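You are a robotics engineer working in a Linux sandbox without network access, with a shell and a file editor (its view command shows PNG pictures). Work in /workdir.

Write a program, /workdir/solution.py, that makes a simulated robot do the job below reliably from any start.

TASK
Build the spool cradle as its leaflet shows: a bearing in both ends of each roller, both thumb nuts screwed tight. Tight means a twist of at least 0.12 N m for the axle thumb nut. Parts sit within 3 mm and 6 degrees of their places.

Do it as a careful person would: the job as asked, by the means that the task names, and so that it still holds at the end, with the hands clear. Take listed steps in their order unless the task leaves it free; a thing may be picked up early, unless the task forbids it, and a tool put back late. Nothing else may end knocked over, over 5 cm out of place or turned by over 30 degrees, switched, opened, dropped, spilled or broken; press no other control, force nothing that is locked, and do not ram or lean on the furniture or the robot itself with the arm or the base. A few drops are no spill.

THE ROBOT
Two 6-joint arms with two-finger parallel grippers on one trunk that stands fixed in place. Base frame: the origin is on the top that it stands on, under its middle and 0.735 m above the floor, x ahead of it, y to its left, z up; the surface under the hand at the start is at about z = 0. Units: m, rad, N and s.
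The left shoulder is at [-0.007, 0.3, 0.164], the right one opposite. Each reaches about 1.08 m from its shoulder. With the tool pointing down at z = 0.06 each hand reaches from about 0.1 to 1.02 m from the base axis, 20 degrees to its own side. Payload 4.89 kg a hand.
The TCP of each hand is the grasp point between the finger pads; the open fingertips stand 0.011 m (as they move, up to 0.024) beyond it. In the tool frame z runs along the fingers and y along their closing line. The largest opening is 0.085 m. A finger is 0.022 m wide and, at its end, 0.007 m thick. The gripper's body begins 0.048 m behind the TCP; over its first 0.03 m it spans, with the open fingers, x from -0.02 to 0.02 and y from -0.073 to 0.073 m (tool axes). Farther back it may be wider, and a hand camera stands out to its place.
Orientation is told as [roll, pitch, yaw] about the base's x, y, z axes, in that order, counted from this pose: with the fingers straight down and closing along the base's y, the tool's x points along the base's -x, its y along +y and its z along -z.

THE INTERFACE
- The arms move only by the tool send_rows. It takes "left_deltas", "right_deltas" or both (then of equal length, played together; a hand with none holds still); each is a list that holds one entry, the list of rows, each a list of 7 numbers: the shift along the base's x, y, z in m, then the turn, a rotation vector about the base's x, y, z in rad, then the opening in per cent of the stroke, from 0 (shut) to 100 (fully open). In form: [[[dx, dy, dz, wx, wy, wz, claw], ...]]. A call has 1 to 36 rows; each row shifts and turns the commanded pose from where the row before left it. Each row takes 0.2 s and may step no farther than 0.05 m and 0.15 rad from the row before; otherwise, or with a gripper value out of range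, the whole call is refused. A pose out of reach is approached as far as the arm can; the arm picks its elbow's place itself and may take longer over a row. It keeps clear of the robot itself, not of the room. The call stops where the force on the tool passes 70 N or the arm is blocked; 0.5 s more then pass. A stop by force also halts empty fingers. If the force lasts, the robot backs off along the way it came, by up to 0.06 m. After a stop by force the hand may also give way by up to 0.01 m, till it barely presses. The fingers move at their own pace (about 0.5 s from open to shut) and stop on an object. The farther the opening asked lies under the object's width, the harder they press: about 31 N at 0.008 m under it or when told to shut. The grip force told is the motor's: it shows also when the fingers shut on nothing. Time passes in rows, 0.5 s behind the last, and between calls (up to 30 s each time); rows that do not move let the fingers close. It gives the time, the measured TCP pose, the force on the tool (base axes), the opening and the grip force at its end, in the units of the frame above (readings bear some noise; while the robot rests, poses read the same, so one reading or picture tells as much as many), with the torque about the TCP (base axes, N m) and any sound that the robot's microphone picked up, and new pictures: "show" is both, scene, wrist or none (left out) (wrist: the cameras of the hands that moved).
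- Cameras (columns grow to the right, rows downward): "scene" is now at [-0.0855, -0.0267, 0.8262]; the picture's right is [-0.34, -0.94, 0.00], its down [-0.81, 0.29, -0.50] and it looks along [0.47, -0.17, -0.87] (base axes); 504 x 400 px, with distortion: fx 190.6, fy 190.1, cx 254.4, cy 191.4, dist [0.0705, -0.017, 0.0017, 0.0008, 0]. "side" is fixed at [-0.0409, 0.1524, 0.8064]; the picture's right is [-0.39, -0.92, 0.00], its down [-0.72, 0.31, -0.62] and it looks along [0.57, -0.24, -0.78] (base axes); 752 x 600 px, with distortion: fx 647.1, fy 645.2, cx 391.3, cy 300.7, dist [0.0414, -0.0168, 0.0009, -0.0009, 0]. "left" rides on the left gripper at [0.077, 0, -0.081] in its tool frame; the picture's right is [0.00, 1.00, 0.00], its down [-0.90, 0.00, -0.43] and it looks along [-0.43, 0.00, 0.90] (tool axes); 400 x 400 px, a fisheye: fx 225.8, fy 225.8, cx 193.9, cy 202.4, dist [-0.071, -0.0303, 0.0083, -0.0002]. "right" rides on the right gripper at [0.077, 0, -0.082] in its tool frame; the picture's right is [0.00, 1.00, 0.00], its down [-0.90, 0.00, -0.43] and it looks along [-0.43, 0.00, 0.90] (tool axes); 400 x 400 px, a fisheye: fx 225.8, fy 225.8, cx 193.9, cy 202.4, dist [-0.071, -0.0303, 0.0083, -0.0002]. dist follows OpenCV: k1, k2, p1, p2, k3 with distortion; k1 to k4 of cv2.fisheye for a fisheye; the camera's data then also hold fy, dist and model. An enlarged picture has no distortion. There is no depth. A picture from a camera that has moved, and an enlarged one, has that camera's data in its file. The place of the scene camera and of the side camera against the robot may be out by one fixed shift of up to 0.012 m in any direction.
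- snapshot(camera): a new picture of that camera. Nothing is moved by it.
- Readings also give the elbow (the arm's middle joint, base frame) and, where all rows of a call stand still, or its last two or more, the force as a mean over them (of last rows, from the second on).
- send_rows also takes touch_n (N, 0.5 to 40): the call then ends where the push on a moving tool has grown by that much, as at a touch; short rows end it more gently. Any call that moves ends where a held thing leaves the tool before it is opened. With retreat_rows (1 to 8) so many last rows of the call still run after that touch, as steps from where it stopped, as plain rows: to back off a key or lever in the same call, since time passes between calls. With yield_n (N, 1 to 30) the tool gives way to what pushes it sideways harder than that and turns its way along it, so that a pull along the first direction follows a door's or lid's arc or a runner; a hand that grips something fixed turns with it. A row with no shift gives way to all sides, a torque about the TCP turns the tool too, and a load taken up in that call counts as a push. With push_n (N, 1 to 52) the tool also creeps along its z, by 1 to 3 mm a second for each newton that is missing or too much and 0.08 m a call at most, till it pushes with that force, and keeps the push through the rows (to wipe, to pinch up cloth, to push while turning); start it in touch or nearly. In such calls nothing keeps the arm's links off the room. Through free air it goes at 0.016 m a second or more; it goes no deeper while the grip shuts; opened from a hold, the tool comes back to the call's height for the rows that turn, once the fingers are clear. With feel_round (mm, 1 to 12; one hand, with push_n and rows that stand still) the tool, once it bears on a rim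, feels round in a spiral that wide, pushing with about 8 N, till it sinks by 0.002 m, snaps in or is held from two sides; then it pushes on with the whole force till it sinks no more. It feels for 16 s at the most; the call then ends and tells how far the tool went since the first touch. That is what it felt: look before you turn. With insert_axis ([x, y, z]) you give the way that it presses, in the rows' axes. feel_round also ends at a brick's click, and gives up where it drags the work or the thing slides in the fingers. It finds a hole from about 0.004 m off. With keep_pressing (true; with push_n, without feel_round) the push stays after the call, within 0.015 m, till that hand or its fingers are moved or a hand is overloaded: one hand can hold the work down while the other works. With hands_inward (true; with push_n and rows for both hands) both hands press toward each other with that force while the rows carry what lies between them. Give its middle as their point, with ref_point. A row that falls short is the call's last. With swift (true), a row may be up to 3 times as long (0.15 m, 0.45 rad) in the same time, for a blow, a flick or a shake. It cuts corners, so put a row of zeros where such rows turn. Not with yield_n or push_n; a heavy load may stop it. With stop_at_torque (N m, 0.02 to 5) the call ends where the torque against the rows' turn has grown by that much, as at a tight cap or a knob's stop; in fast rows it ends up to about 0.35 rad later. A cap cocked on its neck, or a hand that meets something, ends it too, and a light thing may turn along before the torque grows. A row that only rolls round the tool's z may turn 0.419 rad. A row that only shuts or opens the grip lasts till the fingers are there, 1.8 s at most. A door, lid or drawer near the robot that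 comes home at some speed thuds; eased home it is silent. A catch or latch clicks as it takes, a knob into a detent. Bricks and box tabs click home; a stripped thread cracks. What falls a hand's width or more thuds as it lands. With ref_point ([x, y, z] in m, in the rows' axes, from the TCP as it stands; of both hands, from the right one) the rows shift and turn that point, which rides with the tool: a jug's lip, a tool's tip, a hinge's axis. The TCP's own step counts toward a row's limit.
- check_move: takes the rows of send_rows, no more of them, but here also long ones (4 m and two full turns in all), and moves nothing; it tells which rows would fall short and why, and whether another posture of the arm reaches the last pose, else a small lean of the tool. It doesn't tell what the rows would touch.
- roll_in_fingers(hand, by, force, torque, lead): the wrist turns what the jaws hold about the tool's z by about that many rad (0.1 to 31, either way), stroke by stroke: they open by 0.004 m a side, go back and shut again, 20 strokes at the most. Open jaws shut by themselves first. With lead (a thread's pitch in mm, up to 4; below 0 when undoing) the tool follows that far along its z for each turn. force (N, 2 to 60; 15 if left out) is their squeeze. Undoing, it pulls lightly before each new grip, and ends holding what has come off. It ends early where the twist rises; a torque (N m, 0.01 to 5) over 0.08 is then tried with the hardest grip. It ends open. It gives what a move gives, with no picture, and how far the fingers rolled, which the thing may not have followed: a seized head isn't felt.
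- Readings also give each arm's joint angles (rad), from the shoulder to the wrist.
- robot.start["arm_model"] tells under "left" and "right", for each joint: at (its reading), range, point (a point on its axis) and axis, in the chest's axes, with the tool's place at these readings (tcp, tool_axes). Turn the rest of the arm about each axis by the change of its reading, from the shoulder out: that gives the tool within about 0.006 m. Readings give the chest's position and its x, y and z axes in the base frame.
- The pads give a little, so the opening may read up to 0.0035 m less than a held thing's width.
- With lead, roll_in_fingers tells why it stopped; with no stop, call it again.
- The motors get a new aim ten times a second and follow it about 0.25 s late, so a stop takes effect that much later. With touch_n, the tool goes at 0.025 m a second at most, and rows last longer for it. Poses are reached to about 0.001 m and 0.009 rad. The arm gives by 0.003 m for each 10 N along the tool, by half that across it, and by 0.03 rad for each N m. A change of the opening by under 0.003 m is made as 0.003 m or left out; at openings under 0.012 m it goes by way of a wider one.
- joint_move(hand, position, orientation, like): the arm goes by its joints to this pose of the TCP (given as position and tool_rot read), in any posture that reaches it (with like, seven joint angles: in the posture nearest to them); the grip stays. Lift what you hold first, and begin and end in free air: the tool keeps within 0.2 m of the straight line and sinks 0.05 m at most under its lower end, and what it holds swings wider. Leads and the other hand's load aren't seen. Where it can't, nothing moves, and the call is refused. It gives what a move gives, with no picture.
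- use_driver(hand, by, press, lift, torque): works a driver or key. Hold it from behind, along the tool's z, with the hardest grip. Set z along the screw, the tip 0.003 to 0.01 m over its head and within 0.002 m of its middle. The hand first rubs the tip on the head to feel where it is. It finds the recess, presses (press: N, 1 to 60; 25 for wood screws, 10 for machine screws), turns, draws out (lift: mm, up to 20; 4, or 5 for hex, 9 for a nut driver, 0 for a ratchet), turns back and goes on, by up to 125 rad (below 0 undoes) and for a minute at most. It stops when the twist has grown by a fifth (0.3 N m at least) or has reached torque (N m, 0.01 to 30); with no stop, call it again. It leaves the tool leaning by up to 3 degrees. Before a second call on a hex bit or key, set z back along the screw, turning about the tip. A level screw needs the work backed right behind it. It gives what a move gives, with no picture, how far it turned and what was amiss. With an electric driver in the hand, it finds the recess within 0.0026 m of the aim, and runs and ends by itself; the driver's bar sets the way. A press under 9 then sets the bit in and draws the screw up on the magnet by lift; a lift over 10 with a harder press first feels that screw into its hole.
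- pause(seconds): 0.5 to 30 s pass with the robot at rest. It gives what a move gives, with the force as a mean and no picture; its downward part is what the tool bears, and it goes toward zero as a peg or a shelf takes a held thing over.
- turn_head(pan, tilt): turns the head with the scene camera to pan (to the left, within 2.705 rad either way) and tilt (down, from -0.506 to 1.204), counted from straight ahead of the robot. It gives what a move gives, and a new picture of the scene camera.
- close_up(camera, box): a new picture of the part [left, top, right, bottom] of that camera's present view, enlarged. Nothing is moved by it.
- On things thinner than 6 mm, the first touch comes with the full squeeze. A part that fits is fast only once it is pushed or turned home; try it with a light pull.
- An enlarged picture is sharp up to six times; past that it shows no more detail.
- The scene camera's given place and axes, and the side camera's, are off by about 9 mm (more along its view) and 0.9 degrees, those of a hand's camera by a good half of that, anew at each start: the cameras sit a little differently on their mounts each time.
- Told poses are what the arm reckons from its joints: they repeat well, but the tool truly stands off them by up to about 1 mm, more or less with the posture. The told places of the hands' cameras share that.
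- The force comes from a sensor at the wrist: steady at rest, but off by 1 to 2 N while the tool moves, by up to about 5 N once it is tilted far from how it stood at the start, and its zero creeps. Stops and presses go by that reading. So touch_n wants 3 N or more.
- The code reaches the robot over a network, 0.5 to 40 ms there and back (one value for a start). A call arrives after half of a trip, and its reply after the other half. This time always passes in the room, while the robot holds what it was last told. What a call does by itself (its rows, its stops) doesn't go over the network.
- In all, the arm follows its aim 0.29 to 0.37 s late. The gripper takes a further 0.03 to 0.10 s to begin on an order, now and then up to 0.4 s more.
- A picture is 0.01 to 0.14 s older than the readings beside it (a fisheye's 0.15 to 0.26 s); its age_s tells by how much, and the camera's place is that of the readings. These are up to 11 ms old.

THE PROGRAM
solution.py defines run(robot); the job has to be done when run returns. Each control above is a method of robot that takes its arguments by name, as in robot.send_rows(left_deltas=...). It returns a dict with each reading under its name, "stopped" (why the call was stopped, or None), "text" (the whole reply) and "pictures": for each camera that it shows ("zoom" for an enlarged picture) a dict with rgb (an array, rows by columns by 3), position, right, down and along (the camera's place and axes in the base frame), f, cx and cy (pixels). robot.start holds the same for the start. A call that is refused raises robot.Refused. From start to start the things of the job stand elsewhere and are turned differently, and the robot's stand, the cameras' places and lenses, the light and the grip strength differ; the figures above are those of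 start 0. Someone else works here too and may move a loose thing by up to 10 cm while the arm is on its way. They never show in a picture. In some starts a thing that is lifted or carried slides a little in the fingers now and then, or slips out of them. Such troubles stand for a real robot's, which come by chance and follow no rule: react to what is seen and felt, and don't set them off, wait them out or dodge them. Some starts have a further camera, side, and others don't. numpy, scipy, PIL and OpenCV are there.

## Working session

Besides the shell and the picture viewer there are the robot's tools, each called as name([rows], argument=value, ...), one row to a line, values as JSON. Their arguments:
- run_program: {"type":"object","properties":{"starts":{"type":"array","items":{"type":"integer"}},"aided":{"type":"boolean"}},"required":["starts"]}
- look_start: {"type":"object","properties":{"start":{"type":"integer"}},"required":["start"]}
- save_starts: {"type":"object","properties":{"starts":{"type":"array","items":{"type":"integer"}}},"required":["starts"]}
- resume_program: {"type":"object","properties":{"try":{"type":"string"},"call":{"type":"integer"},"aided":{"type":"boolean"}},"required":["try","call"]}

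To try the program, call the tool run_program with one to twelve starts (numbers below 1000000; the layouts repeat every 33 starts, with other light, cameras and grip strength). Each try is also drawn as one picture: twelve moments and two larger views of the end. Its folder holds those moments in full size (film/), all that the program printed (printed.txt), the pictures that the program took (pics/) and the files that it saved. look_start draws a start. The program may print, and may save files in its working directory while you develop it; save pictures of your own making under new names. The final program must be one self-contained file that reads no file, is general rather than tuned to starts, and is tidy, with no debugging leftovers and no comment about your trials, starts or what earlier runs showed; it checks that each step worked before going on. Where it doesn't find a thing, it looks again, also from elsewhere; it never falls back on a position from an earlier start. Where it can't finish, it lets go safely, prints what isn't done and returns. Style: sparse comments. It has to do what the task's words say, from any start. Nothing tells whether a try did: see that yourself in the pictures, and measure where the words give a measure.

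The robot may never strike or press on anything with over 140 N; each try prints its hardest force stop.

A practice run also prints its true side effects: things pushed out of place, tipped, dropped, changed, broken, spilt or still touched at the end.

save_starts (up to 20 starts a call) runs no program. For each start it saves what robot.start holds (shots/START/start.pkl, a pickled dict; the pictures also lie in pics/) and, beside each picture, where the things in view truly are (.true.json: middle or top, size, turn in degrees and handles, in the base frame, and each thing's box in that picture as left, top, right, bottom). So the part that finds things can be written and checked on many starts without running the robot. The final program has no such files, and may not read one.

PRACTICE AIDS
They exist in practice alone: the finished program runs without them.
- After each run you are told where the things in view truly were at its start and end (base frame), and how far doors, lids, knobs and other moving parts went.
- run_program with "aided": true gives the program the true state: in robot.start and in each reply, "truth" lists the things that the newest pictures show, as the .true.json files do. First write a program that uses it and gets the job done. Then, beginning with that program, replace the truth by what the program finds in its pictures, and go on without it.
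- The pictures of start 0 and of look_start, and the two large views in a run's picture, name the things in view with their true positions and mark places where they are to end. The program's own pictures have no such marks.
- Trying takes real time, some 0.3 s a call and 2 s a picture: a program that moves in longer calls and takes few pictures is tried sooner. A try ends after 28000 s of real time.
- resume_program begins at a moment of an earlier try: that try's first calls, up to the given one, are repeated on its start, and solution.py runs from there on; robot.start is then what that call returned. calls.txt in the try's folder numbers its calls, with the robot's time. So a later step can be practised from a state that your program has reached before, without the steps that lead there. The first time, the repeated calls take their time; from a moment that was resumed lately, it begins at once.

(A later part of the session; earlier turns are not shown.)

```bash
cd /workdir; ls dev runs | head -80; wc -l dev/p*.py; cat dev/mk.sh; cat dev/p0_head.py dev/p1_hand.py
```

```text
dev:
base.py
e1.py
e2.py
e3.py
e4.py
e5.py
e6.py
e7.py
e8.py
e9.py
geo.py
geo2.py
lib.py
mk.sh
ov.py
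p0_head.py
p1_hand.py
p2_see.py
p3_kit.py
p4_job.py
p9_debug.py
t1.py
t10.py
t11.py
t2.py
t3.py
t4.py
t5.py
t6.py
t7.py
t8.py
t9.py
tile.py
tq.py
v1.py
v2.py

runs:
002_start1
003_start0
004_start0
005_start0
006_start0
007_start0
008_start0
009_start1
009_start10
009_start11
009_start2
009_start3
009_start33
009_start4
009_start5
009_start6
009_start7
009_start8
009_start9
010_start1
011_start3
011_start4
011_start7
012_start1
013_start1
014_start1
015_start1
016_start1
017_start1
018_start1
019_start1
020_start1
021_start1
022_start1
023_start1
024_start0
024_start2
024_start3
024_start4
   53 dev/p0_head.py
  175 dev/p1_hand.py
  211 dev/p2_see.py
  193 dev/p3_kit.py
  396 dev/p4_job.py
  109 dev/p9_debug.py
 1137 total
cd /workdir
if [ "$1" = final ]; then cat dev/p[0-8]_*.py > solution.py; else cat dev/p[0-9]_*.py > solution.py; fi
if [ -n "$2" ]; then sed -i "s/^RESUME = None/RESUME = ('$1', $2)/" solution.py; fi
python3 -m py_compile solution.py; wc -l solution.py
"""Builds the spool cradle with the left hand, guided by its camera and by touch."""
from collections import namedtuple

import cv2
import numpy as np
from scipy.ndimage import gaussian_filter1d
from scipy.optimize import least_squares
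from scipy.spatial.transform import Rotation as Rot

UP = np.array([0.0, 0.0, 1.0])
ZERO = np.zeros(3)
LEVEL = Rot.identity()


class Mishap(Exception):
    """Something did not go as meant."""


def mm(*values):
    return np.array(values, float) / 1000


def spin(angle):
    return Rot.from_rotvec(angle * UP)


def wrap(angle):
    return (angle + np.pi) % (2 * np.pi) - np.pi


def heading(angle):
    return np.stack([np.cos(angle), np.sin(angle), np.zeros_like(angle, float)], -1)


def flat(vector):
    return np.array([vector[0], vector[1], 0.0])


def at_height(point, z):
    return np.array([point[0], point[1], z])


def apart(a, b):
    return float(np.hypot(a[0] - b[0], a[1] - b[1]))


def swing_twist(rot):
    """Splits a rotation into a lean (level rotation vector) after a turn about the vertical."""
    q = rot.as_quat()
    yaw = wrap(2 * np.arctan2(q[2], q[3]))
    return (rot * spin(-yaw)).as_rotvec(), yaw


# ---------------------------------------------------------------- the hand

STROKE = 0.085
STIFFNESS = 2200
PUSH = 54


def tip_length(opening):
    """How far the fingertips stand beyond the TCP."""
    return float(np.interp(opening, [0.0, 0.022, 0.029, 0.038, 0.056, 0.07, 0.085],
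                           [0.0237, 0.0237, 0.0233, 0.0223, 0.019, 0.0155, 0.0107]))


def skin(opening):
    """Points on the hand's outside, in its own axes."""
    half, tip = 500 * opening, -1000 * tip_length(opening)
    boxes = [(-11, 11, half, half + 8, tip, tip + 12), (-11, 11, half, half + 14, tip + 12, tip + 36),
             (-20, 20, half, half + 28, tip + 36, 30), (-20, 20, half, 65 + half / 5, 30, 80),
             (-20, 20, 0, half, 48, 80), (-38, 38, 0, 38, 80, 140), (-95, -38, 0, 16, 68, 100),
             (28, 52, 0, 20, 63, 100), (-50, 50, 0, 50, 140, 260)]
    points = []
    for box in boxes:
        step = 5 if box[4] < 70 else 15
        ticks = [np.linspace(low, high, int((high - low) / step) + 2) for low, high in np.reshape(box, (3, 2))]
        block = np.stack(np.meshgrid(*ticks, indexing="ij"), -1)
        points += [face.reshape(-1, 3) for face in (block[0], block[-1], block[:, -1], block[:, :, 0])]
    points = np.vstack(points) / 1000
    return np.vstack([points, points * [1, -1, 1]])


class Hand:
    """One arm. Its own axes are the base's at yaw 0: z up the fingers, the camera towards -x."""

    def __init__(self, robot, side):
        self.robot, self.side = robot, side
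        self.shoulder = np.add(robot.start["chest position"], robot.start["arm_model"][side]["point"][0])
        self.read(robot.start)
        self.claw = min(self.opening, STROKE)
        self.accept()

    def read(self, reply):
        side = self.side
        self.reply = reply
        self.pos = np.array(reply[side + "_position"], float)
        self.rot = Rot.from_euler("xyz", reply[side + "_tool_rot"])
        self.force = np.array(reply[side + "_ft_force"], float)
        self.torque = np.array(reply[side + "_wrist_torque"], float)
        self.opening = reply[side + "_opening"]
        self.squeeze = reply[side + "_gripper_force"]
        self.joints = reply[side + "_joint angles"]
        self.stopped = reply["stopped"]

    def accept(self):
        """Takes the measured pose as the commanded one."""
        self.aim, self.aim_rot = self.pos.copy(), self.rot

    @property
    def yaw(self):
        """The commanded yaw, counted on the branch that the wrist is wound to."""
        wound = self.joints[6] - self.joints[0] if self.side == "left" else self.joints[0] - self.joints[6]
        return wound + wrap(swing_twist(self.aim_rot)[1] - wound)

    def ceiling(self, point):
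        """How high the TCP can stand over a point with the fingers down."""
        span = np.sqrt(apart(point, self.shoulder) ** 2 - 0.133 ** 2) - 0.1
        return self.shoulder[2] - 0.242 + np.sqrt(max(0.81 ** 2 - span ** 2, 0))

    def inward(self, point, height):
        """The nearest place to a point at which the TCP can stand this high."""
        while self.ceiling(point) < height:
            point = point + 0.005 * flat(self.shoulder - point)
        return at_height(point, height)

    def yaws(self, point, every=np.pi / 12):
        """Yaws that the wrist can be wound to over a point."""
        middle = np.arctan2(*(point - self.shoulder)[1::-1]) + np.arcsin(0.133 / apart(point, self.shoulder))
        return np.arange(middle - 2.85, middle + 2.85, every)

    def move(self, pos=None, yaw=None, lean=None, opening=None, step=0.04, rest=0, pivot=ZERO, **options):
        """Goes straight to a pose; pos is that of the pivot (hand axes), else of the TCP."""
        pos0, yaw0, lean0 = self.aim + self.aim_rot.apply(pivot), self.yaw, swing_twist(self.aim_rot)[0]
        shift = ZERO if pos is None else pos - pos0
        turn = 0.0 if yaw is None else yaw - yaw0
        tilt = ZERO if lean is None else lean - lean0
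        if opening is not None:
            self.claw = float(np.clip(opening, 0.0, STROKE))
        count = int(max(1, np.ceil(np.linalg.norm(shift) / step),
                        np.ceil((abs(turn) + np.linalg.norm(tilt)) / 0.13)))
        shares = [k / count for k in range(1, count + 1)] + [1.0] * rest
        for first in range(0, len(shares), 36):
            began, rows = self.aim, []
            for share in shares[first:first + 36]:
                rot = Rot.from_rotvec(lean0 + share * tilt) * spin(yaw0 + share * turn)
                # The robot rounds its rows; rounding here keeps the commanded pose known.
                d = np.round(pos0 + share * shift - rot.apply(pivot) - self.aim, 4)
                w = np.round((rot * self.aim_rot.inv()).as_rotvec(), 3)
                self.aim, self.aim_rot = self.aim + d, Rot.from_rotvec(w) * self.aim_rot
                rows.append([*map(float, d), *map(float, w), 100 * self.claw / STROKE])
            self.read(self.robot.send_rows(**{self.side + "_deltas": [rows]}, **options))
            if self.stopped:
                way = self.aim - began
                if "touch_n" in options and way.any() and not turn and not tilt.any():
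                    self.aim = self.aim + way * (way @ (self.pos - self.aim)) / (way @ way)
                else:
                    self.accept()
                return False
        return True

    def go(self, pos, yaw=None, lean=None, **options):
        """A move that has to arrive."""
        if not self.move(pos, yaw, lean, **options) or np.linalg.norm(self.pos - self.aim) > 0.004:
            self.accept()
            raise Mishap("the hand did not get through (%s)" % (self.stopped or "out of reach"))

    def travel(self, pos, yaw, height, opening=None):
        """Goes up, across at this height and down, with the fingers downward."""
        height = max(height, min(pos[2], self.ceiling(pos)))
        if self.aim[2] < height - 0.001 and (apart(pos, self.aim) > 0.01 or abs(yaw - self.yaw) > 0.1):
            self.go(at_height(self.aim, max(self.aim[2], min(height, self.ceiling(self.aim)))))
            if self.aim[2] < height - 0.001:
                self.go(self.inward(self.aim, height))
        over, pos = self.inward(pos, height), at_height(pos, min(pos[2], self.ceiling(pos)))
        self.go(over, yaw, ZERO, opening=opening, rest=2 * (np.linalg.norm(pos - over) < 0.001))
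        if np.linalg.norm(pos - over) >= 0.001:
            if apart(pos, over) > 0.001:
                self.go(at_height(pos, self.ceiling(pos)))
            self.go(pos, rest=2)

    def point(self, pivot):
        return self.pos + self.rot.apply(pivot)

    def settle(self, pos, yaw=None, lean=None, pivot=ZERO):
        """Goes as near to a pose as the arm's steps of a millimetre allow."""
        self.go(pos, yaw, lean, pivot=pivot, rest=2)
        for _ in range(3):
            miss = self.point(pivot) - pos
            wide = abs(miss) > [0.00055, 0.00055, 0.001]
            if not wide.any():
                break
            self.aim = self.aim + 0.7 * miss * wide
            self.go(pos, pivot=pivot, rest=2)

    def lower(self, z, force, pivot=ZERO):
        """Goes down until the pivot is at this height or meets that force; gives the height reached."""
        self.move(self.aim + (z - self.point(pivot)[2]) * UP, step=0.0045, rest=2, touch_n=force)
        return self.point(pivot)[2]

    def press(self, spot, pivot, home=True):
        """Pushes the pivot down to a spot, or home where something seats there; gives the height reached."""
        free, height = self.force[2], np.inf
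        for _ in range(15):
            here, borne = self.point(pivot), self.force[2] - free
            left, sank, height = here[2] - spot[2], height - here[2], here[2]
            seated = left < 0.002 and sank < 0.0008
            if left < -0.003 or (seated if home else left < 0.003) or (borne > PUSH - 4 and sank < 0.001):
                break
            way = min(max(left, 0) + 0.004 * home, 0.03)
            self.move(self.aim - way * UP, step=0.004, rest=2, touch_n=float(np.clip(PUSH - borne, 4, 35)))
        height = self.point(pivot)[2]
        self.unload(free)
        return height

    def ease(self):
        """Stops pushing downward."""
        self.move(at_height(self.aim, max(self.aim[2], self.pos[2] + 0.0003)))

    def unload(self, free):
        """Eases off until the hand no longer pushes."""
        for _ in range(4):
            self.move(self.aim + (max(self.force[2] - free, 0) / STIFFNESS + 0.003) * UP, step=0.008, rest=2)
            if self.force[2] - free < 3:
                break
        self.accept()
```

```bash
cd /workdir; cat dev/p2_see.py dev/p3_kit.py
```

```text
# ---------------------------------------------------------------- measuring in pictures

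GREY, ORANGE, GREEN, BRASS = np.array([[0.4, 0.4, 0.2], [1, -1, 0], [0, 1, -1], [1, 0, -1]], np.float32)

NEAR, FAR, BEYOND = 0.4, -0.35, -0.001

# The tint falls along the normals, or goes either way at a glossy edge. With a side, only that half of it shows.
Edge = namedtuple("Edge", "points normals tint glossy side")
Fit = namedtuple("Fit", "pos rot support")


def ring(radius, z, tint, at=ZERO, glossy=False, side=0, hole=False):
    normals = heading(np.linspace(0, 2 * np.pi, 48, endpoint=False))
    return Edge(at + z * UP + radius * normals, -normals if hole else normals, tint, glossy, side)


def plate(length, width, corner, z, tint):
    points, normals = [], []
    for k in range(4):
        half = np.array([length, width] if k % 2 == 0 else [width, length]) / 2 - corner
        side = np.linspace(-half[1], half[1], int(half[1] / 0.0015))
        angles = np.r_[0 * side, np.radians([15, 35, 55, 75])]
        centres = np.c_[half[0] + 0 * angles, np.r_[side, [half[1]] * 4], z + 0 * angles]
        points.append(spin(k * np.pi / 2).apply(centres + corner * heading(angles)))
        normals.append(heading(angles + k * np.pi / 2))
    return Edge(np.vstack(points), np.vstack(normals), tint, False, BEYOND)


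class View:
    """A picture of the hand's camera, placed by the TCP, the camera's told axes and the arm's bearing."""

    def __init__(self, picture, tcp, told, bearing, mount):
        self.picture, self.rgb = picture, picture["rgb"].astype(np.float32)
        self.tcp, self.told, self.bearing = tcp, told, bearing
        self.free = np.zeros(self.rgb.shape[:2], np.uint8)
        self.free[4:-4, 4:-4] = 1
        self.correct(mount)

    def correct(self, mount):
        """The mount holds the camera's place from the TCP, its turn off the told axes, and the arm's tilt."""
        turned = Rot.from_rotvec(spin(self.bearing).apply(flat(mount[6:]))) * self.told
        self.eye = self.tcp + turned.apply(mount[:3])
        self.axes = (turned * Rot.from_rotvec(mount[3:6])).as_matrix()

    def project(self, points):
        lens, ray = self.picture, (points - self.eye) @ self.axes
        if "dist" in lens:
            off = np.hypot(ray[..., 0], ray[..., 1]) + 1e-12
            angle = np.arctan2(off, ray[..., 2])
            scale = angle * np.polyval([*lens["dist"][3::-1], 1], angle ** 2) / off
        else:
            scale = 1 / ray[..., 2]
        return ray[..., :2] * scale[..., None] * [lens["f"], lens.get("fy", lens["f"])] + [lens["cx"], lens["cy"]]

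    def cover(self, corners):
        """Sets aside what a convex body hides."""
        cv2.fillConvexPoly(self.free, cv2.convexHull(self.project(corners).clip(-1e4, 1e4).astype(np.int32)), 0)

    def within(self, pixels):
        columns, rows = np.clip(pixels, 0, np.array(self.free.shape[::-1]) - 1).astype(int).T
        return self.free[rows, columns] > 0

    def sample(self, pixels):
        return cv2.remap(self.rgb, pixels.astype(np.float32), None, cv2.INTER_LINEAR, borderMode=cv2.BORDER_REPLICATE)

    def colours(self, points):
        return self.sample(self.project(points))

    def shown(self, edge, pos, rot, solids=()):
        """Which of an edge's points this view shows."""
        points = pos + rot.apply(edge.points)
        sight = self.eye - points
        shown = self.within(self.project(points))
        if edge.side:
            facing = (sight * rot.apply(edge.normals)).sum(1) / np.linalg.norm(sight[:, :2], axis=1)
            shown &= facing > edge.side if edge.side > 0 else facing < edge.side
        for centre, radius, top in solids:
            nearest = ((centre - points)[:, :2] * sight[:, :2]).sum(1) / (sight[:, :2] ** 2).sum(1)
            share = np.clip(nearest, 0, (top - points[:, 2]) / sight[:, 2])
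            gap = np.linalg.norm((points + share[:, None] * sight - centre)[:, :2], axis=1)
            shown &= (gap > radius + 0.0005) | (points[:, 2] > top - 0.002)
        return shown

    def trace(self, edge, pos, rot, reach, solids=()):
        """Finds an edge near where it is expected: model points, pixels, directions, and the count looked for."""
        shown = self.shown(edge, pos, rot, solids)
        if shown.sum() < 5:
            return np.zeros((0, 3)), np.zeros((0, 2)), np.zeros((0, 2)), 0
        own, normals = edge.points[shown], edge.normals[shown]
        points = pos + rot.apply(own)
        pixels = self.project(points)
        along = self.project(points + 1e-4 * rot.apply(np.cross(UP, normals))) - pixels
        along /= np.linalg.norm(along, axis=1)[:, None]
        across = along[:, ::-1] * [1, -1]
        scale = ((self.project(points + 1e-4 * rot.apply(normals)) - pixels) * across).sum(1) / 1e-4
        across *= np.sign(scale)[:, None]
        span = int(max(4, 2 * reach * np.median(abs(scale)))) + 7
        steps = np.arange(-span, span + 1) / 2
        profile = sum(self.sample((pixels + k * along)[:, None] + across[:, None] * steps[:, None])
                      for k in (-1, 0, 1)) @ edge.tint / 3
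        slope = -gaussian_filter1d(profile, 2, axis=1, order=1)
        slope = abs(slope) if edge.glossy else slope
        best = slope[:, 7:-7].argmax(1) + 7
        before, peak, after = (slope[np.arange(len(best)), best + k] for k in (-1, 0, 1))
        offset = steps[best] + 0.25 * (before - after) / np.minimum(before - 2 * peak + after, -1e-6)
        found = (peak >= np.maximum(before, after)) & (peak > max(0.5, 0.3 * np.median(peak)))
        return own[found], (pixels + across * offset[:, None])[found], across[found], len(own)


def misses(view, traced, pos, rot):
    own, pixels, across, _ = traced
    return ((view.project(pos + own @ rot.as_matrix().T) - pixels) * across).sum(1)


def search(view, shape, pos, rot, shifts, span, solids=()):
    """The shift at which a shape's edges show best."""
    score = np.zeros(len(shifts))
    for edge in shape:
        shown = view.shown(edge, pos, rot, solids)
        if shown.any():
            points = pos + rot.apply(edge.points[shown]) + shifts[:, None]
            out = span * rot.apply(edge.normals[shown])
            inner, outer = view.colours(points - out), view.colours(points + out)
            step = (inner - outer) @ edge.tint / ((inner + outer) @ GREY + 20)
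            score += np.tanh(6 * (abs(step) if edge.glossy else step)).sum(1)
    return shifts[score.argmax()]


def grid(reach, step):
    ticks = np.arange(-reach, reach + step / 2, step)
    return np.array([[x, y, 0.0] for x in ticks for y in ticks])


def fit(views, shape, pos, rot, free, reaches=(0.001, 0.0005, 0.0004), solids=()):
    """Refines a pose; free holds, as rows, the shifts and turns (own axes) that it may make."""
    def posed(amounts):
        change = amounts @ free
        return pos + rot.apply(change[:3]), rot * Rot.from_rotvec(change[3:])

    def errors(amounts):
        pose = posed(amounts)
        return np.concatenate([misses(view, traced, *pose) for view, traced in seen])

    for reach in reaches:
        seen = [(view, view.trace(edge, pos, rot, reach, solids)) for view in views for edge in shape]
        if sum(len(traced[0]) for _, traced in seen) < 12:
            return Fit(pos, rot, 0.0)
        best = least_squares(errors, np.zeros(len(free)), loss="cauchy", f_scale=max(0.5, 500 * reach), x_scale="jac")
        pos, rot = posed(best.x)
    close = max(1.0, 0.0002 * views[0].picture["f"] / np.linalg.norm(pos - views[0].eye))
    return Fit(pos, rot, (abs(best.fun) < close).sum() / sum(traced[3] for _, traced in seen))


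SLIDING, LYING, STANDING, LOOSE = (np.eye(6)[rows] for rows in ([0, 1], [0, 1, 5], [0, 1, 2], [0, 1, 2, 3, 4]))


class Camera:
    """The camera on a hand."""

    def __init__(self, hand):
        self.hand, self.lens = hand, hand.robot.start["pictures"][hand.side]
        told = self.axes_of(self.lens)
        self.seat = hand.rot.inv() * told
        self.mount = np.r_[told.inv().apply(self.lens["position"] - hand.pos), np.zeros(5)]

    @staticmethod
    def axes_of(picture):
        return Rot.from_matrix(np.c_[picture["right"], picture["down"], picture["along"]])

    def view(self, picture, told=None):
        told = self.axes_of(picture) if told is None else told
        return View(picture, self.hand.pos, told, -self.hand.joints[0], self.mount)

    def wide(self):
        return self.view(self.hand.robot.snapshot(camera=self.hand.side)["pictures"][self.hand.side])

    def look(self, points, margin):
        """An enlarged picture that holds these points."""
        rim = margin * heading(np.arange(8) * np.pi / 4)
        pixels = self.view(self.lens, self.hand.rot * self.seat).project(np.reshape(points, (-1, 1, 3)) + rim)
        size = np.array(self.lens["rgb"].shape[1::-1])
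        low, high = np.clip(pixels.min((0, 1)), 0, size - 40), np.clip(pixels.max((0, 1)), 40, size)
        reply = self.hand.robot.close_up(camera=self.hand.side, box=[*map(float, low), *map(float, high)])
        return self.view(reply["pictures"]["zoom"])

    def calibrate(self, views, shape, pos, rot):
        """Finds the mount from several views of a shape on the table whose first edge is its outline."""
        def posed(values):
            for view in views:
                view.correct(self.mount + values[:8])
            return pos + flat(values[8:10]), rot * spin(values[10])

        def errors(values):
            pose = posed(values)
            return np.concatenate([misses(view, traced, *pose) for view, traced in seen] + [values * 20])

        seen, values = [], np.zeros(11)
        for view in views:
            near = pos + search(view, shape[:1], pos, rot, grid(0.03, 0.002), 0.002)
            alone = fit([view], shape[:1], near, rot, np.eye(6)[[0, 1, 2, 5]], (0.005, 0.002, 0.001))
            seen.append((view, view.trace(shape[0], alone.pos, alone.rot, 0.001)))
        for softness, reach in ((3.0, 0.001), (1.0, 0.0008), (0.5, 0.0005), (0.4, 0.0005)):
            values = least_squares(errors, values, loss="cauchy", f_scale=softness, x_scale="jac").x
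            pose = posed(values)
            seen = [(view, view.trace(edge, *pose, reach)) for view in views for edge in shape]
        support = min((abs(misses(view, traced, *pose)) < 1.5).sum() / max(traced[3], 1) for view, traced in seen[::len(shape)])
        if support > 0.5:
            self.mount = self.mount + values[:8]
        return Fit(*pose, support)


# ---------------------------------------------------------------- the kit

# A part's origin is the middle of its underside; hold is how far above that the fingertips take it.
Kind = namedtuple("Kind", "name width height hold shape")
Part = namedtuple("Part", "kind pos rot")

AXLES, AXLE_TOP = [mm(44, 10, 0), mm(-44, 10, 0)], 0.110
SOCKETS, SOCKET_TOP = [mm(15, -15, 0), mm(-15, -15, 0)], 0.026
OUTLINE = plate(0.1323, 0.0563, 0.0086, 0.008, ORANGE)

FRAME = Kind("frame", 0.056, 0.008, 0.0, [OUTLINE] + [ring(0.003, AXLE_TOP, GREY, at, glossy=True) for at in AXLES])
RACK = Kind("rack", 0.088, 0.005, 0.0, [plate(0.0883, 0.1423, 0.0067, 0.005, GREEN)])
BAR = Kind("brace bar", 0.012, 0.091, 0.057, [ring(0.00454, 0.091, GREY, glossy=True)])
BEARING = Kind("bearing", 0.022, 0.007, -0.001, [ring(0.00605, 0.00675, GREY), ring(0.00915, 0.00675, GREY, hole=True)])
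ROLLER = Kind("roller", 0.038, 0.072, 0.058, [
    ring(0.019, 0.0715, GREY, glossy=True, side=FAR), ring(0.0185, 0.072, GREY, side=NEAR),
    ring(0.01113, 0.071, GREY, hole=True), ring(0.019, 0.0005, -GREY, side=NEAR)])
SPACER = Kind("spacer", 0.014, 0.008, 0.0015, [
    ring(0.007, 0.0075, GREY, glossy=True, side=FAR), ring(0.007, 0.0003, GREY, glossy=True, side=NEAR),
    ring(0.0042, 0.007, GREY, glossy=True, hole=True)])
CHEEK = Kind("cheek", 0.056, 0.008, 0.0015, [OUTLINE] + [ring(radius, 0.0068, ORANGE, at, side=BEYOND, hole=True)
                                                        for radius, spots in ((0.0042, AXLES), (0.0062, SOCKETS)) for at in spots])
NUT = Kind("thumb nut", 0.029, 0.014, 0.004, [ring(0.00603, 0.014, BRASS)])

RACKED = [(BAR, mm(x, 50, 5)) for x in (21, -21)] + [(BEARING, mm(x, y, 11)) for y in (-7, -49) for x in (21, -21)]
STEPS = [(kind, at + z * UP) for kind, spots, z in (
    (BAR, SOCKETS, 0.008), (BEARING, AXLES, 0.011), (ROLLER, AXLES, 0.011), (BEARING, AXLES, 0.076),
    (SPACER, AXLES, 0.083), (CHEEK, [ZERO], 0.091), (NUT, AXLES, 0.099)) for at in spots]
LEAFLET_WIDTH, LEAFLET_SLOPE = 0.42, 0.7


def box(xs, ys, zs):
    return np.array([[x, y, z] for x in xs for y in ys for z in zs])


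def bulk(kind):
    """Points around a part, in its own axes."""
    if kind in (FRAME, CHEEK, RACK):
        rim = kind.shape[0].points[::4] * [1, 1, 0]
    else:
        rim = kind.width / 2 * heading(np.arange(16) * np.pi / 8)
    tips = [at + AXLE_TOP * UP for at in AXLES] if kind is FRAME else []
    return np.vstack([rim, rim + kind.height * UP, *tips])


def solids_of(part):
    """Upright cylinders (centre, radius, top) that fill a part."""
    kind = part.kind
    if kind is RACK:
        spots = [(mm(x, y, 0), 0.024, 0.005) for x in (-22, 22) for y in (-49, -16, 16, 49)]
        spots += [(flat(at), 0.01, 0.02 if kind is BAR else 0.011) for kind, at in RACKED]
    elif kind is FRAME or kind is CHEEK:
        spots = [(mm(x, y, 0), 0.015, 0.008) for x in np.linspace(-52, 52, 7) for y in (-14, 14)]
        if kind is FRAME:
            spots += [(at, 0.004, AXLE_TOP) for at in AXLES] + [(at, 0.0093, SOCKET_TOP) for at in SOCKETS]
    else:
        spots = [(ZERO, kind.width / 2, kind.height)]
    return [(part.pos + part.rot.apply(at), radius, part.pos[2] + top) for at, radius, top in spots]


# ---------------------------------------------------------------- finding the parts

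class Plan:
    """The table as seen from above, at a pixel a millimetre; what stands tall is voted out among the views."""

    def __init__(self, views):
        self.views = views
        self.points = np.dstack(np.broadcast_arrays(*np.meshgrid(np.arange(90, 800), np.arange(-400, 190)), 7)) / 1000
        layers = self.layers(self.points)
        self.table = np.median(layers[::8, ::8], (0, 1, 2))
        self.rgb = np.median(layers, -2) / self.table
        self.grey = np.log(self.rgb @ GREY + 0.05)
        self.hull = np.log((layers[..., -2, :] / self.table) @ GREY + 0.05)
        self.open = np.ones(self.grey.shape, bool)

    def layers(self, points):
        """The colours that the four nearest views show at these points, sorted."""
        colours = np.stack([view.colours(points) for view in self.views], -2)
        ranges = np.stack([np.linalg.norm(points - view.eye, axis=-1) for view in self.views], -1)
        ranges += colours.max(-1) < 6
        return np.sort(np.take_along_axis(colours, ranges.argsort(-1)[..., :4, None], -2), -2)

    @staticmethod
    def share(rgb, channel):
        """By how much one channel stands out from the other two."""
        return (rgb[..., channel] - np.delete(rgb, channel, -1).max(-1)) / (rgb.sum(-1) + 0.3)

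    @staticmethod
    def around(image, inner, outer):
        radius = np.hypot(*np.mgrid[-30:31, -30:31])
        kernel = (radius >= inner) & (radius <= outer)
        return cv2.filter2D(image.astype(np.float32), -1, kernel / kernel.sum())

    def claim(self, centre, radius):
        self.open &= np.linalg.norm((self.points - centre)[..., :2], axis=-1) > radius

    def line(self, near, slant, length):
        """The clearest straight edge of this length that runs about along x: its middle and its turn."""
        best, found = 0.45, None
        colour = cv2.GaussianBlur(np.log(self.rgb + 0.05).astype(np.float32), (0, 0), 1.5)
        own = np.dstack(np.broadcast_arrays(*np.meshgrid(np.arange(-420, 420, 4), np.arange(-110, 110)), 0)) / 1000
        for angle in np.radians(np.arange(-slant, slant + 0.1, 0.5)):
            points = near + own @ spin(angle).as_matrix().T
            pixels = ((points - self.points[0, 0])[..., :2] * 1000).astype(np.float32)
            turned = cv2.remap(colour, pixels, None, cv2.INTER_LINEAR, borderMode=cv2.BORDER_REPLICATE)
            step = np.tanh(abs(turned[4:] - turned[:-4]).max(-1) / 0.1)
            score = cv2.blur(step, (int(length / 0.004), 1), borderType=cv2.BORDER_CONSTANT)
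            row, column = np.unravel_index(score.argmax(), score.shape)
            if score[row, column] > best:
                best, found = score[row, column], (points[row + 2, column], spin(angle))
        return found

    def bounds(self):
        """Sets aside what lies past the table's edge and on the leaflet; gives the leaflet's foot."""
        edge, foot = self.line(mm(450, 120, 0), 8, 0.6), self.line(mm(450, -310, 0), 35, LEAFLET_WIDTH)
        if edge:
            self.open &= ((self.points - edge[0]) @ edge[1].as_matrix())[..., 1] < 0.002
        if foot:
            own = (self.points - foot[0]) @ foot[1].as_matrix()
            self.open &= (own[..., 1] > 0.003) | (abs(own[..., 0]) > LEAFLET_WIDTH / 2 - own[..., 1])
        return foot

    def slab(self, inside, outside, length, width):
        """The best place and turn for a rectangle that is filled with one mask and bordered by none of another."""
        inside, outside = (cv2.resize((mask * self.open).astype(np.float32), None, fx=0.5, fy=0.5,
                                      interpolation=cv2.INTER_AREA) for mask in (inside, outside))
        y, x = np.mgrid[-48:49, -48:49] * 0.002
        best, found = 0.6, None
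        for angle in np.radians(np.arange(0, 180, 3)):
            out = np.maximum(abs(x * np.cos(angle) + y * np.sin(angle)) - length / 2,
                             abs(y * np.cos(angle) - x * np.sin(angle)) - width / 2)
            body, border = out < 0, (out > 0) & (out < 0.008)
            score = cv2.filter2D(inside, -1, body / body.sum()) - cv2.filter2D(outside, -1, border / border.sum())
            row, column = np.unravel_index(score.argmax(), score.shape)
            if score[row, column] > best:
                best, found = score[row, column], (flat(self.points[2 * row, 2 * column]), spin(angle))
        if found:
            own = abs((self.points - found[0]) @ found[1].as_matrix())
            self.open &= (own[..., 0] > length / 2 + 0.003) | (own[..., 1] > width / 2 + 0.003)
        return found

    def way_round(self, place, spots, mark):
        """Of a plate's two turns, the one at which its spots are marked more; and how much they are."""
        mark = cv2.dilate(mark.astype(np.float32), np.ones((9, 9)))
        turns, marks = [place[1], place[1] * spin(np.pi)], []
        for turn in turns:
            pixels = np.round((place[0] + turn.apply(spots) - self.points[0, 0])[:, :2] * 1000).astype(int)
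            marks.append(mark[tuple(np.clip(pixels[:, ::-1], 0, np.array(mark.shape) - 1).T)].mean())
        return max(marks), turns[int(np.argmax(marks))]

    def plates(self, known):
        """The frame, the cheek and the rack; those known from before keep their way round."""
        red, green = self.share(self.rgb, 0) > 0.15, self.share(self.rgb, 1) > 0.12
        slabs = [self.slab(np.maximum(red, 0.5 * (self.grey < -0.5)), red, 0.132, 0.056) for _ in range(2)]
        slabs = [slab for slab in slabs if slab]
        glow = np.log(self.rgb[..., 0] + 0.2)
        holes = self.around(glow, 7, 10) - self.around(glow, 0, 3)
        pierced = [self.way_round(slab, AXLES, holes) for slab in slabs]
        self.pierced = [round(float(p[0]), 2) for p in pierced]
        found = {}
        if len(slabs) == 2:
            index = int(pierced[1][0] > pierced[0][0])
            slab = slabs.pop(index)
            found[CHEEK.name] = Part(CHEEK, slab[0], self.way_round(slab, AXLES + SOCKETS, holes)[1])
        if slabs:
            found[FRAME.name] = Part(FRAME, slabs[0][0], self.way_round(slabs[0], SOCKETS, -self.around(glow, 0, 7))[1])
        slab = self.slab(green, green, 0.088, 0.142)
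        if slab:
            spots = [at for kind, at in RACKED if kind is BEARING]
            found[RACK.name] = Part(RACK, slab[0], self.way_round(slab, spots, -self.around(self.share(self.rgb, 1), 0, 10))[1])
        for name in (FRAME.name, RACK.name):
            if name in found and name in known and (found[name].rot * known[name].rot.inv()).magnitude() > np.pi / 2:
                found[name] = found[name]._replace(rot=found[name].rot * spin(np.pi))
        return found

    def rounds(self):
        """The round parts that stand on the table, the clearest of each kind first."""
        around, grey, blue = self.around, self.grey, np.maximum(self.share(self.rgb, 2), 0)
        scores = [(NUT, 0.1, around(blue, 7, 13) - around(blue, 17, 22)),
                  (ROLLER, 0.4, around(self.hull, 22, 28) - np.maximum(around(self.hull, 0, 9), around(self.hull, 9, 18))),
                  (SPACER, 0.15, around(grey, 4, 6.5) - np.maximum(around(grey, 0, 2.5), around(grey, 9, 12))),
                  (BEARING, 0.15, np.minimum(around(grey, 13, 16), around(grey, 4, 5.5) + 0.1) - around(grey, 6.5, 9))]
        found = []
        for kind, least, score in scores:
            for _ in range(4):
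                best = np.unravel_index(np.where(self.open, score, -1).argmax(), score.shape)
                if score[best] < least:
                    break
                found.append(Part(kind, flat(self.points[best]), LEVEL))
                self.claim(self.points[best], kind.width / 2 + (0.025 if kind is ROLLER else 0.006))
        return found
```

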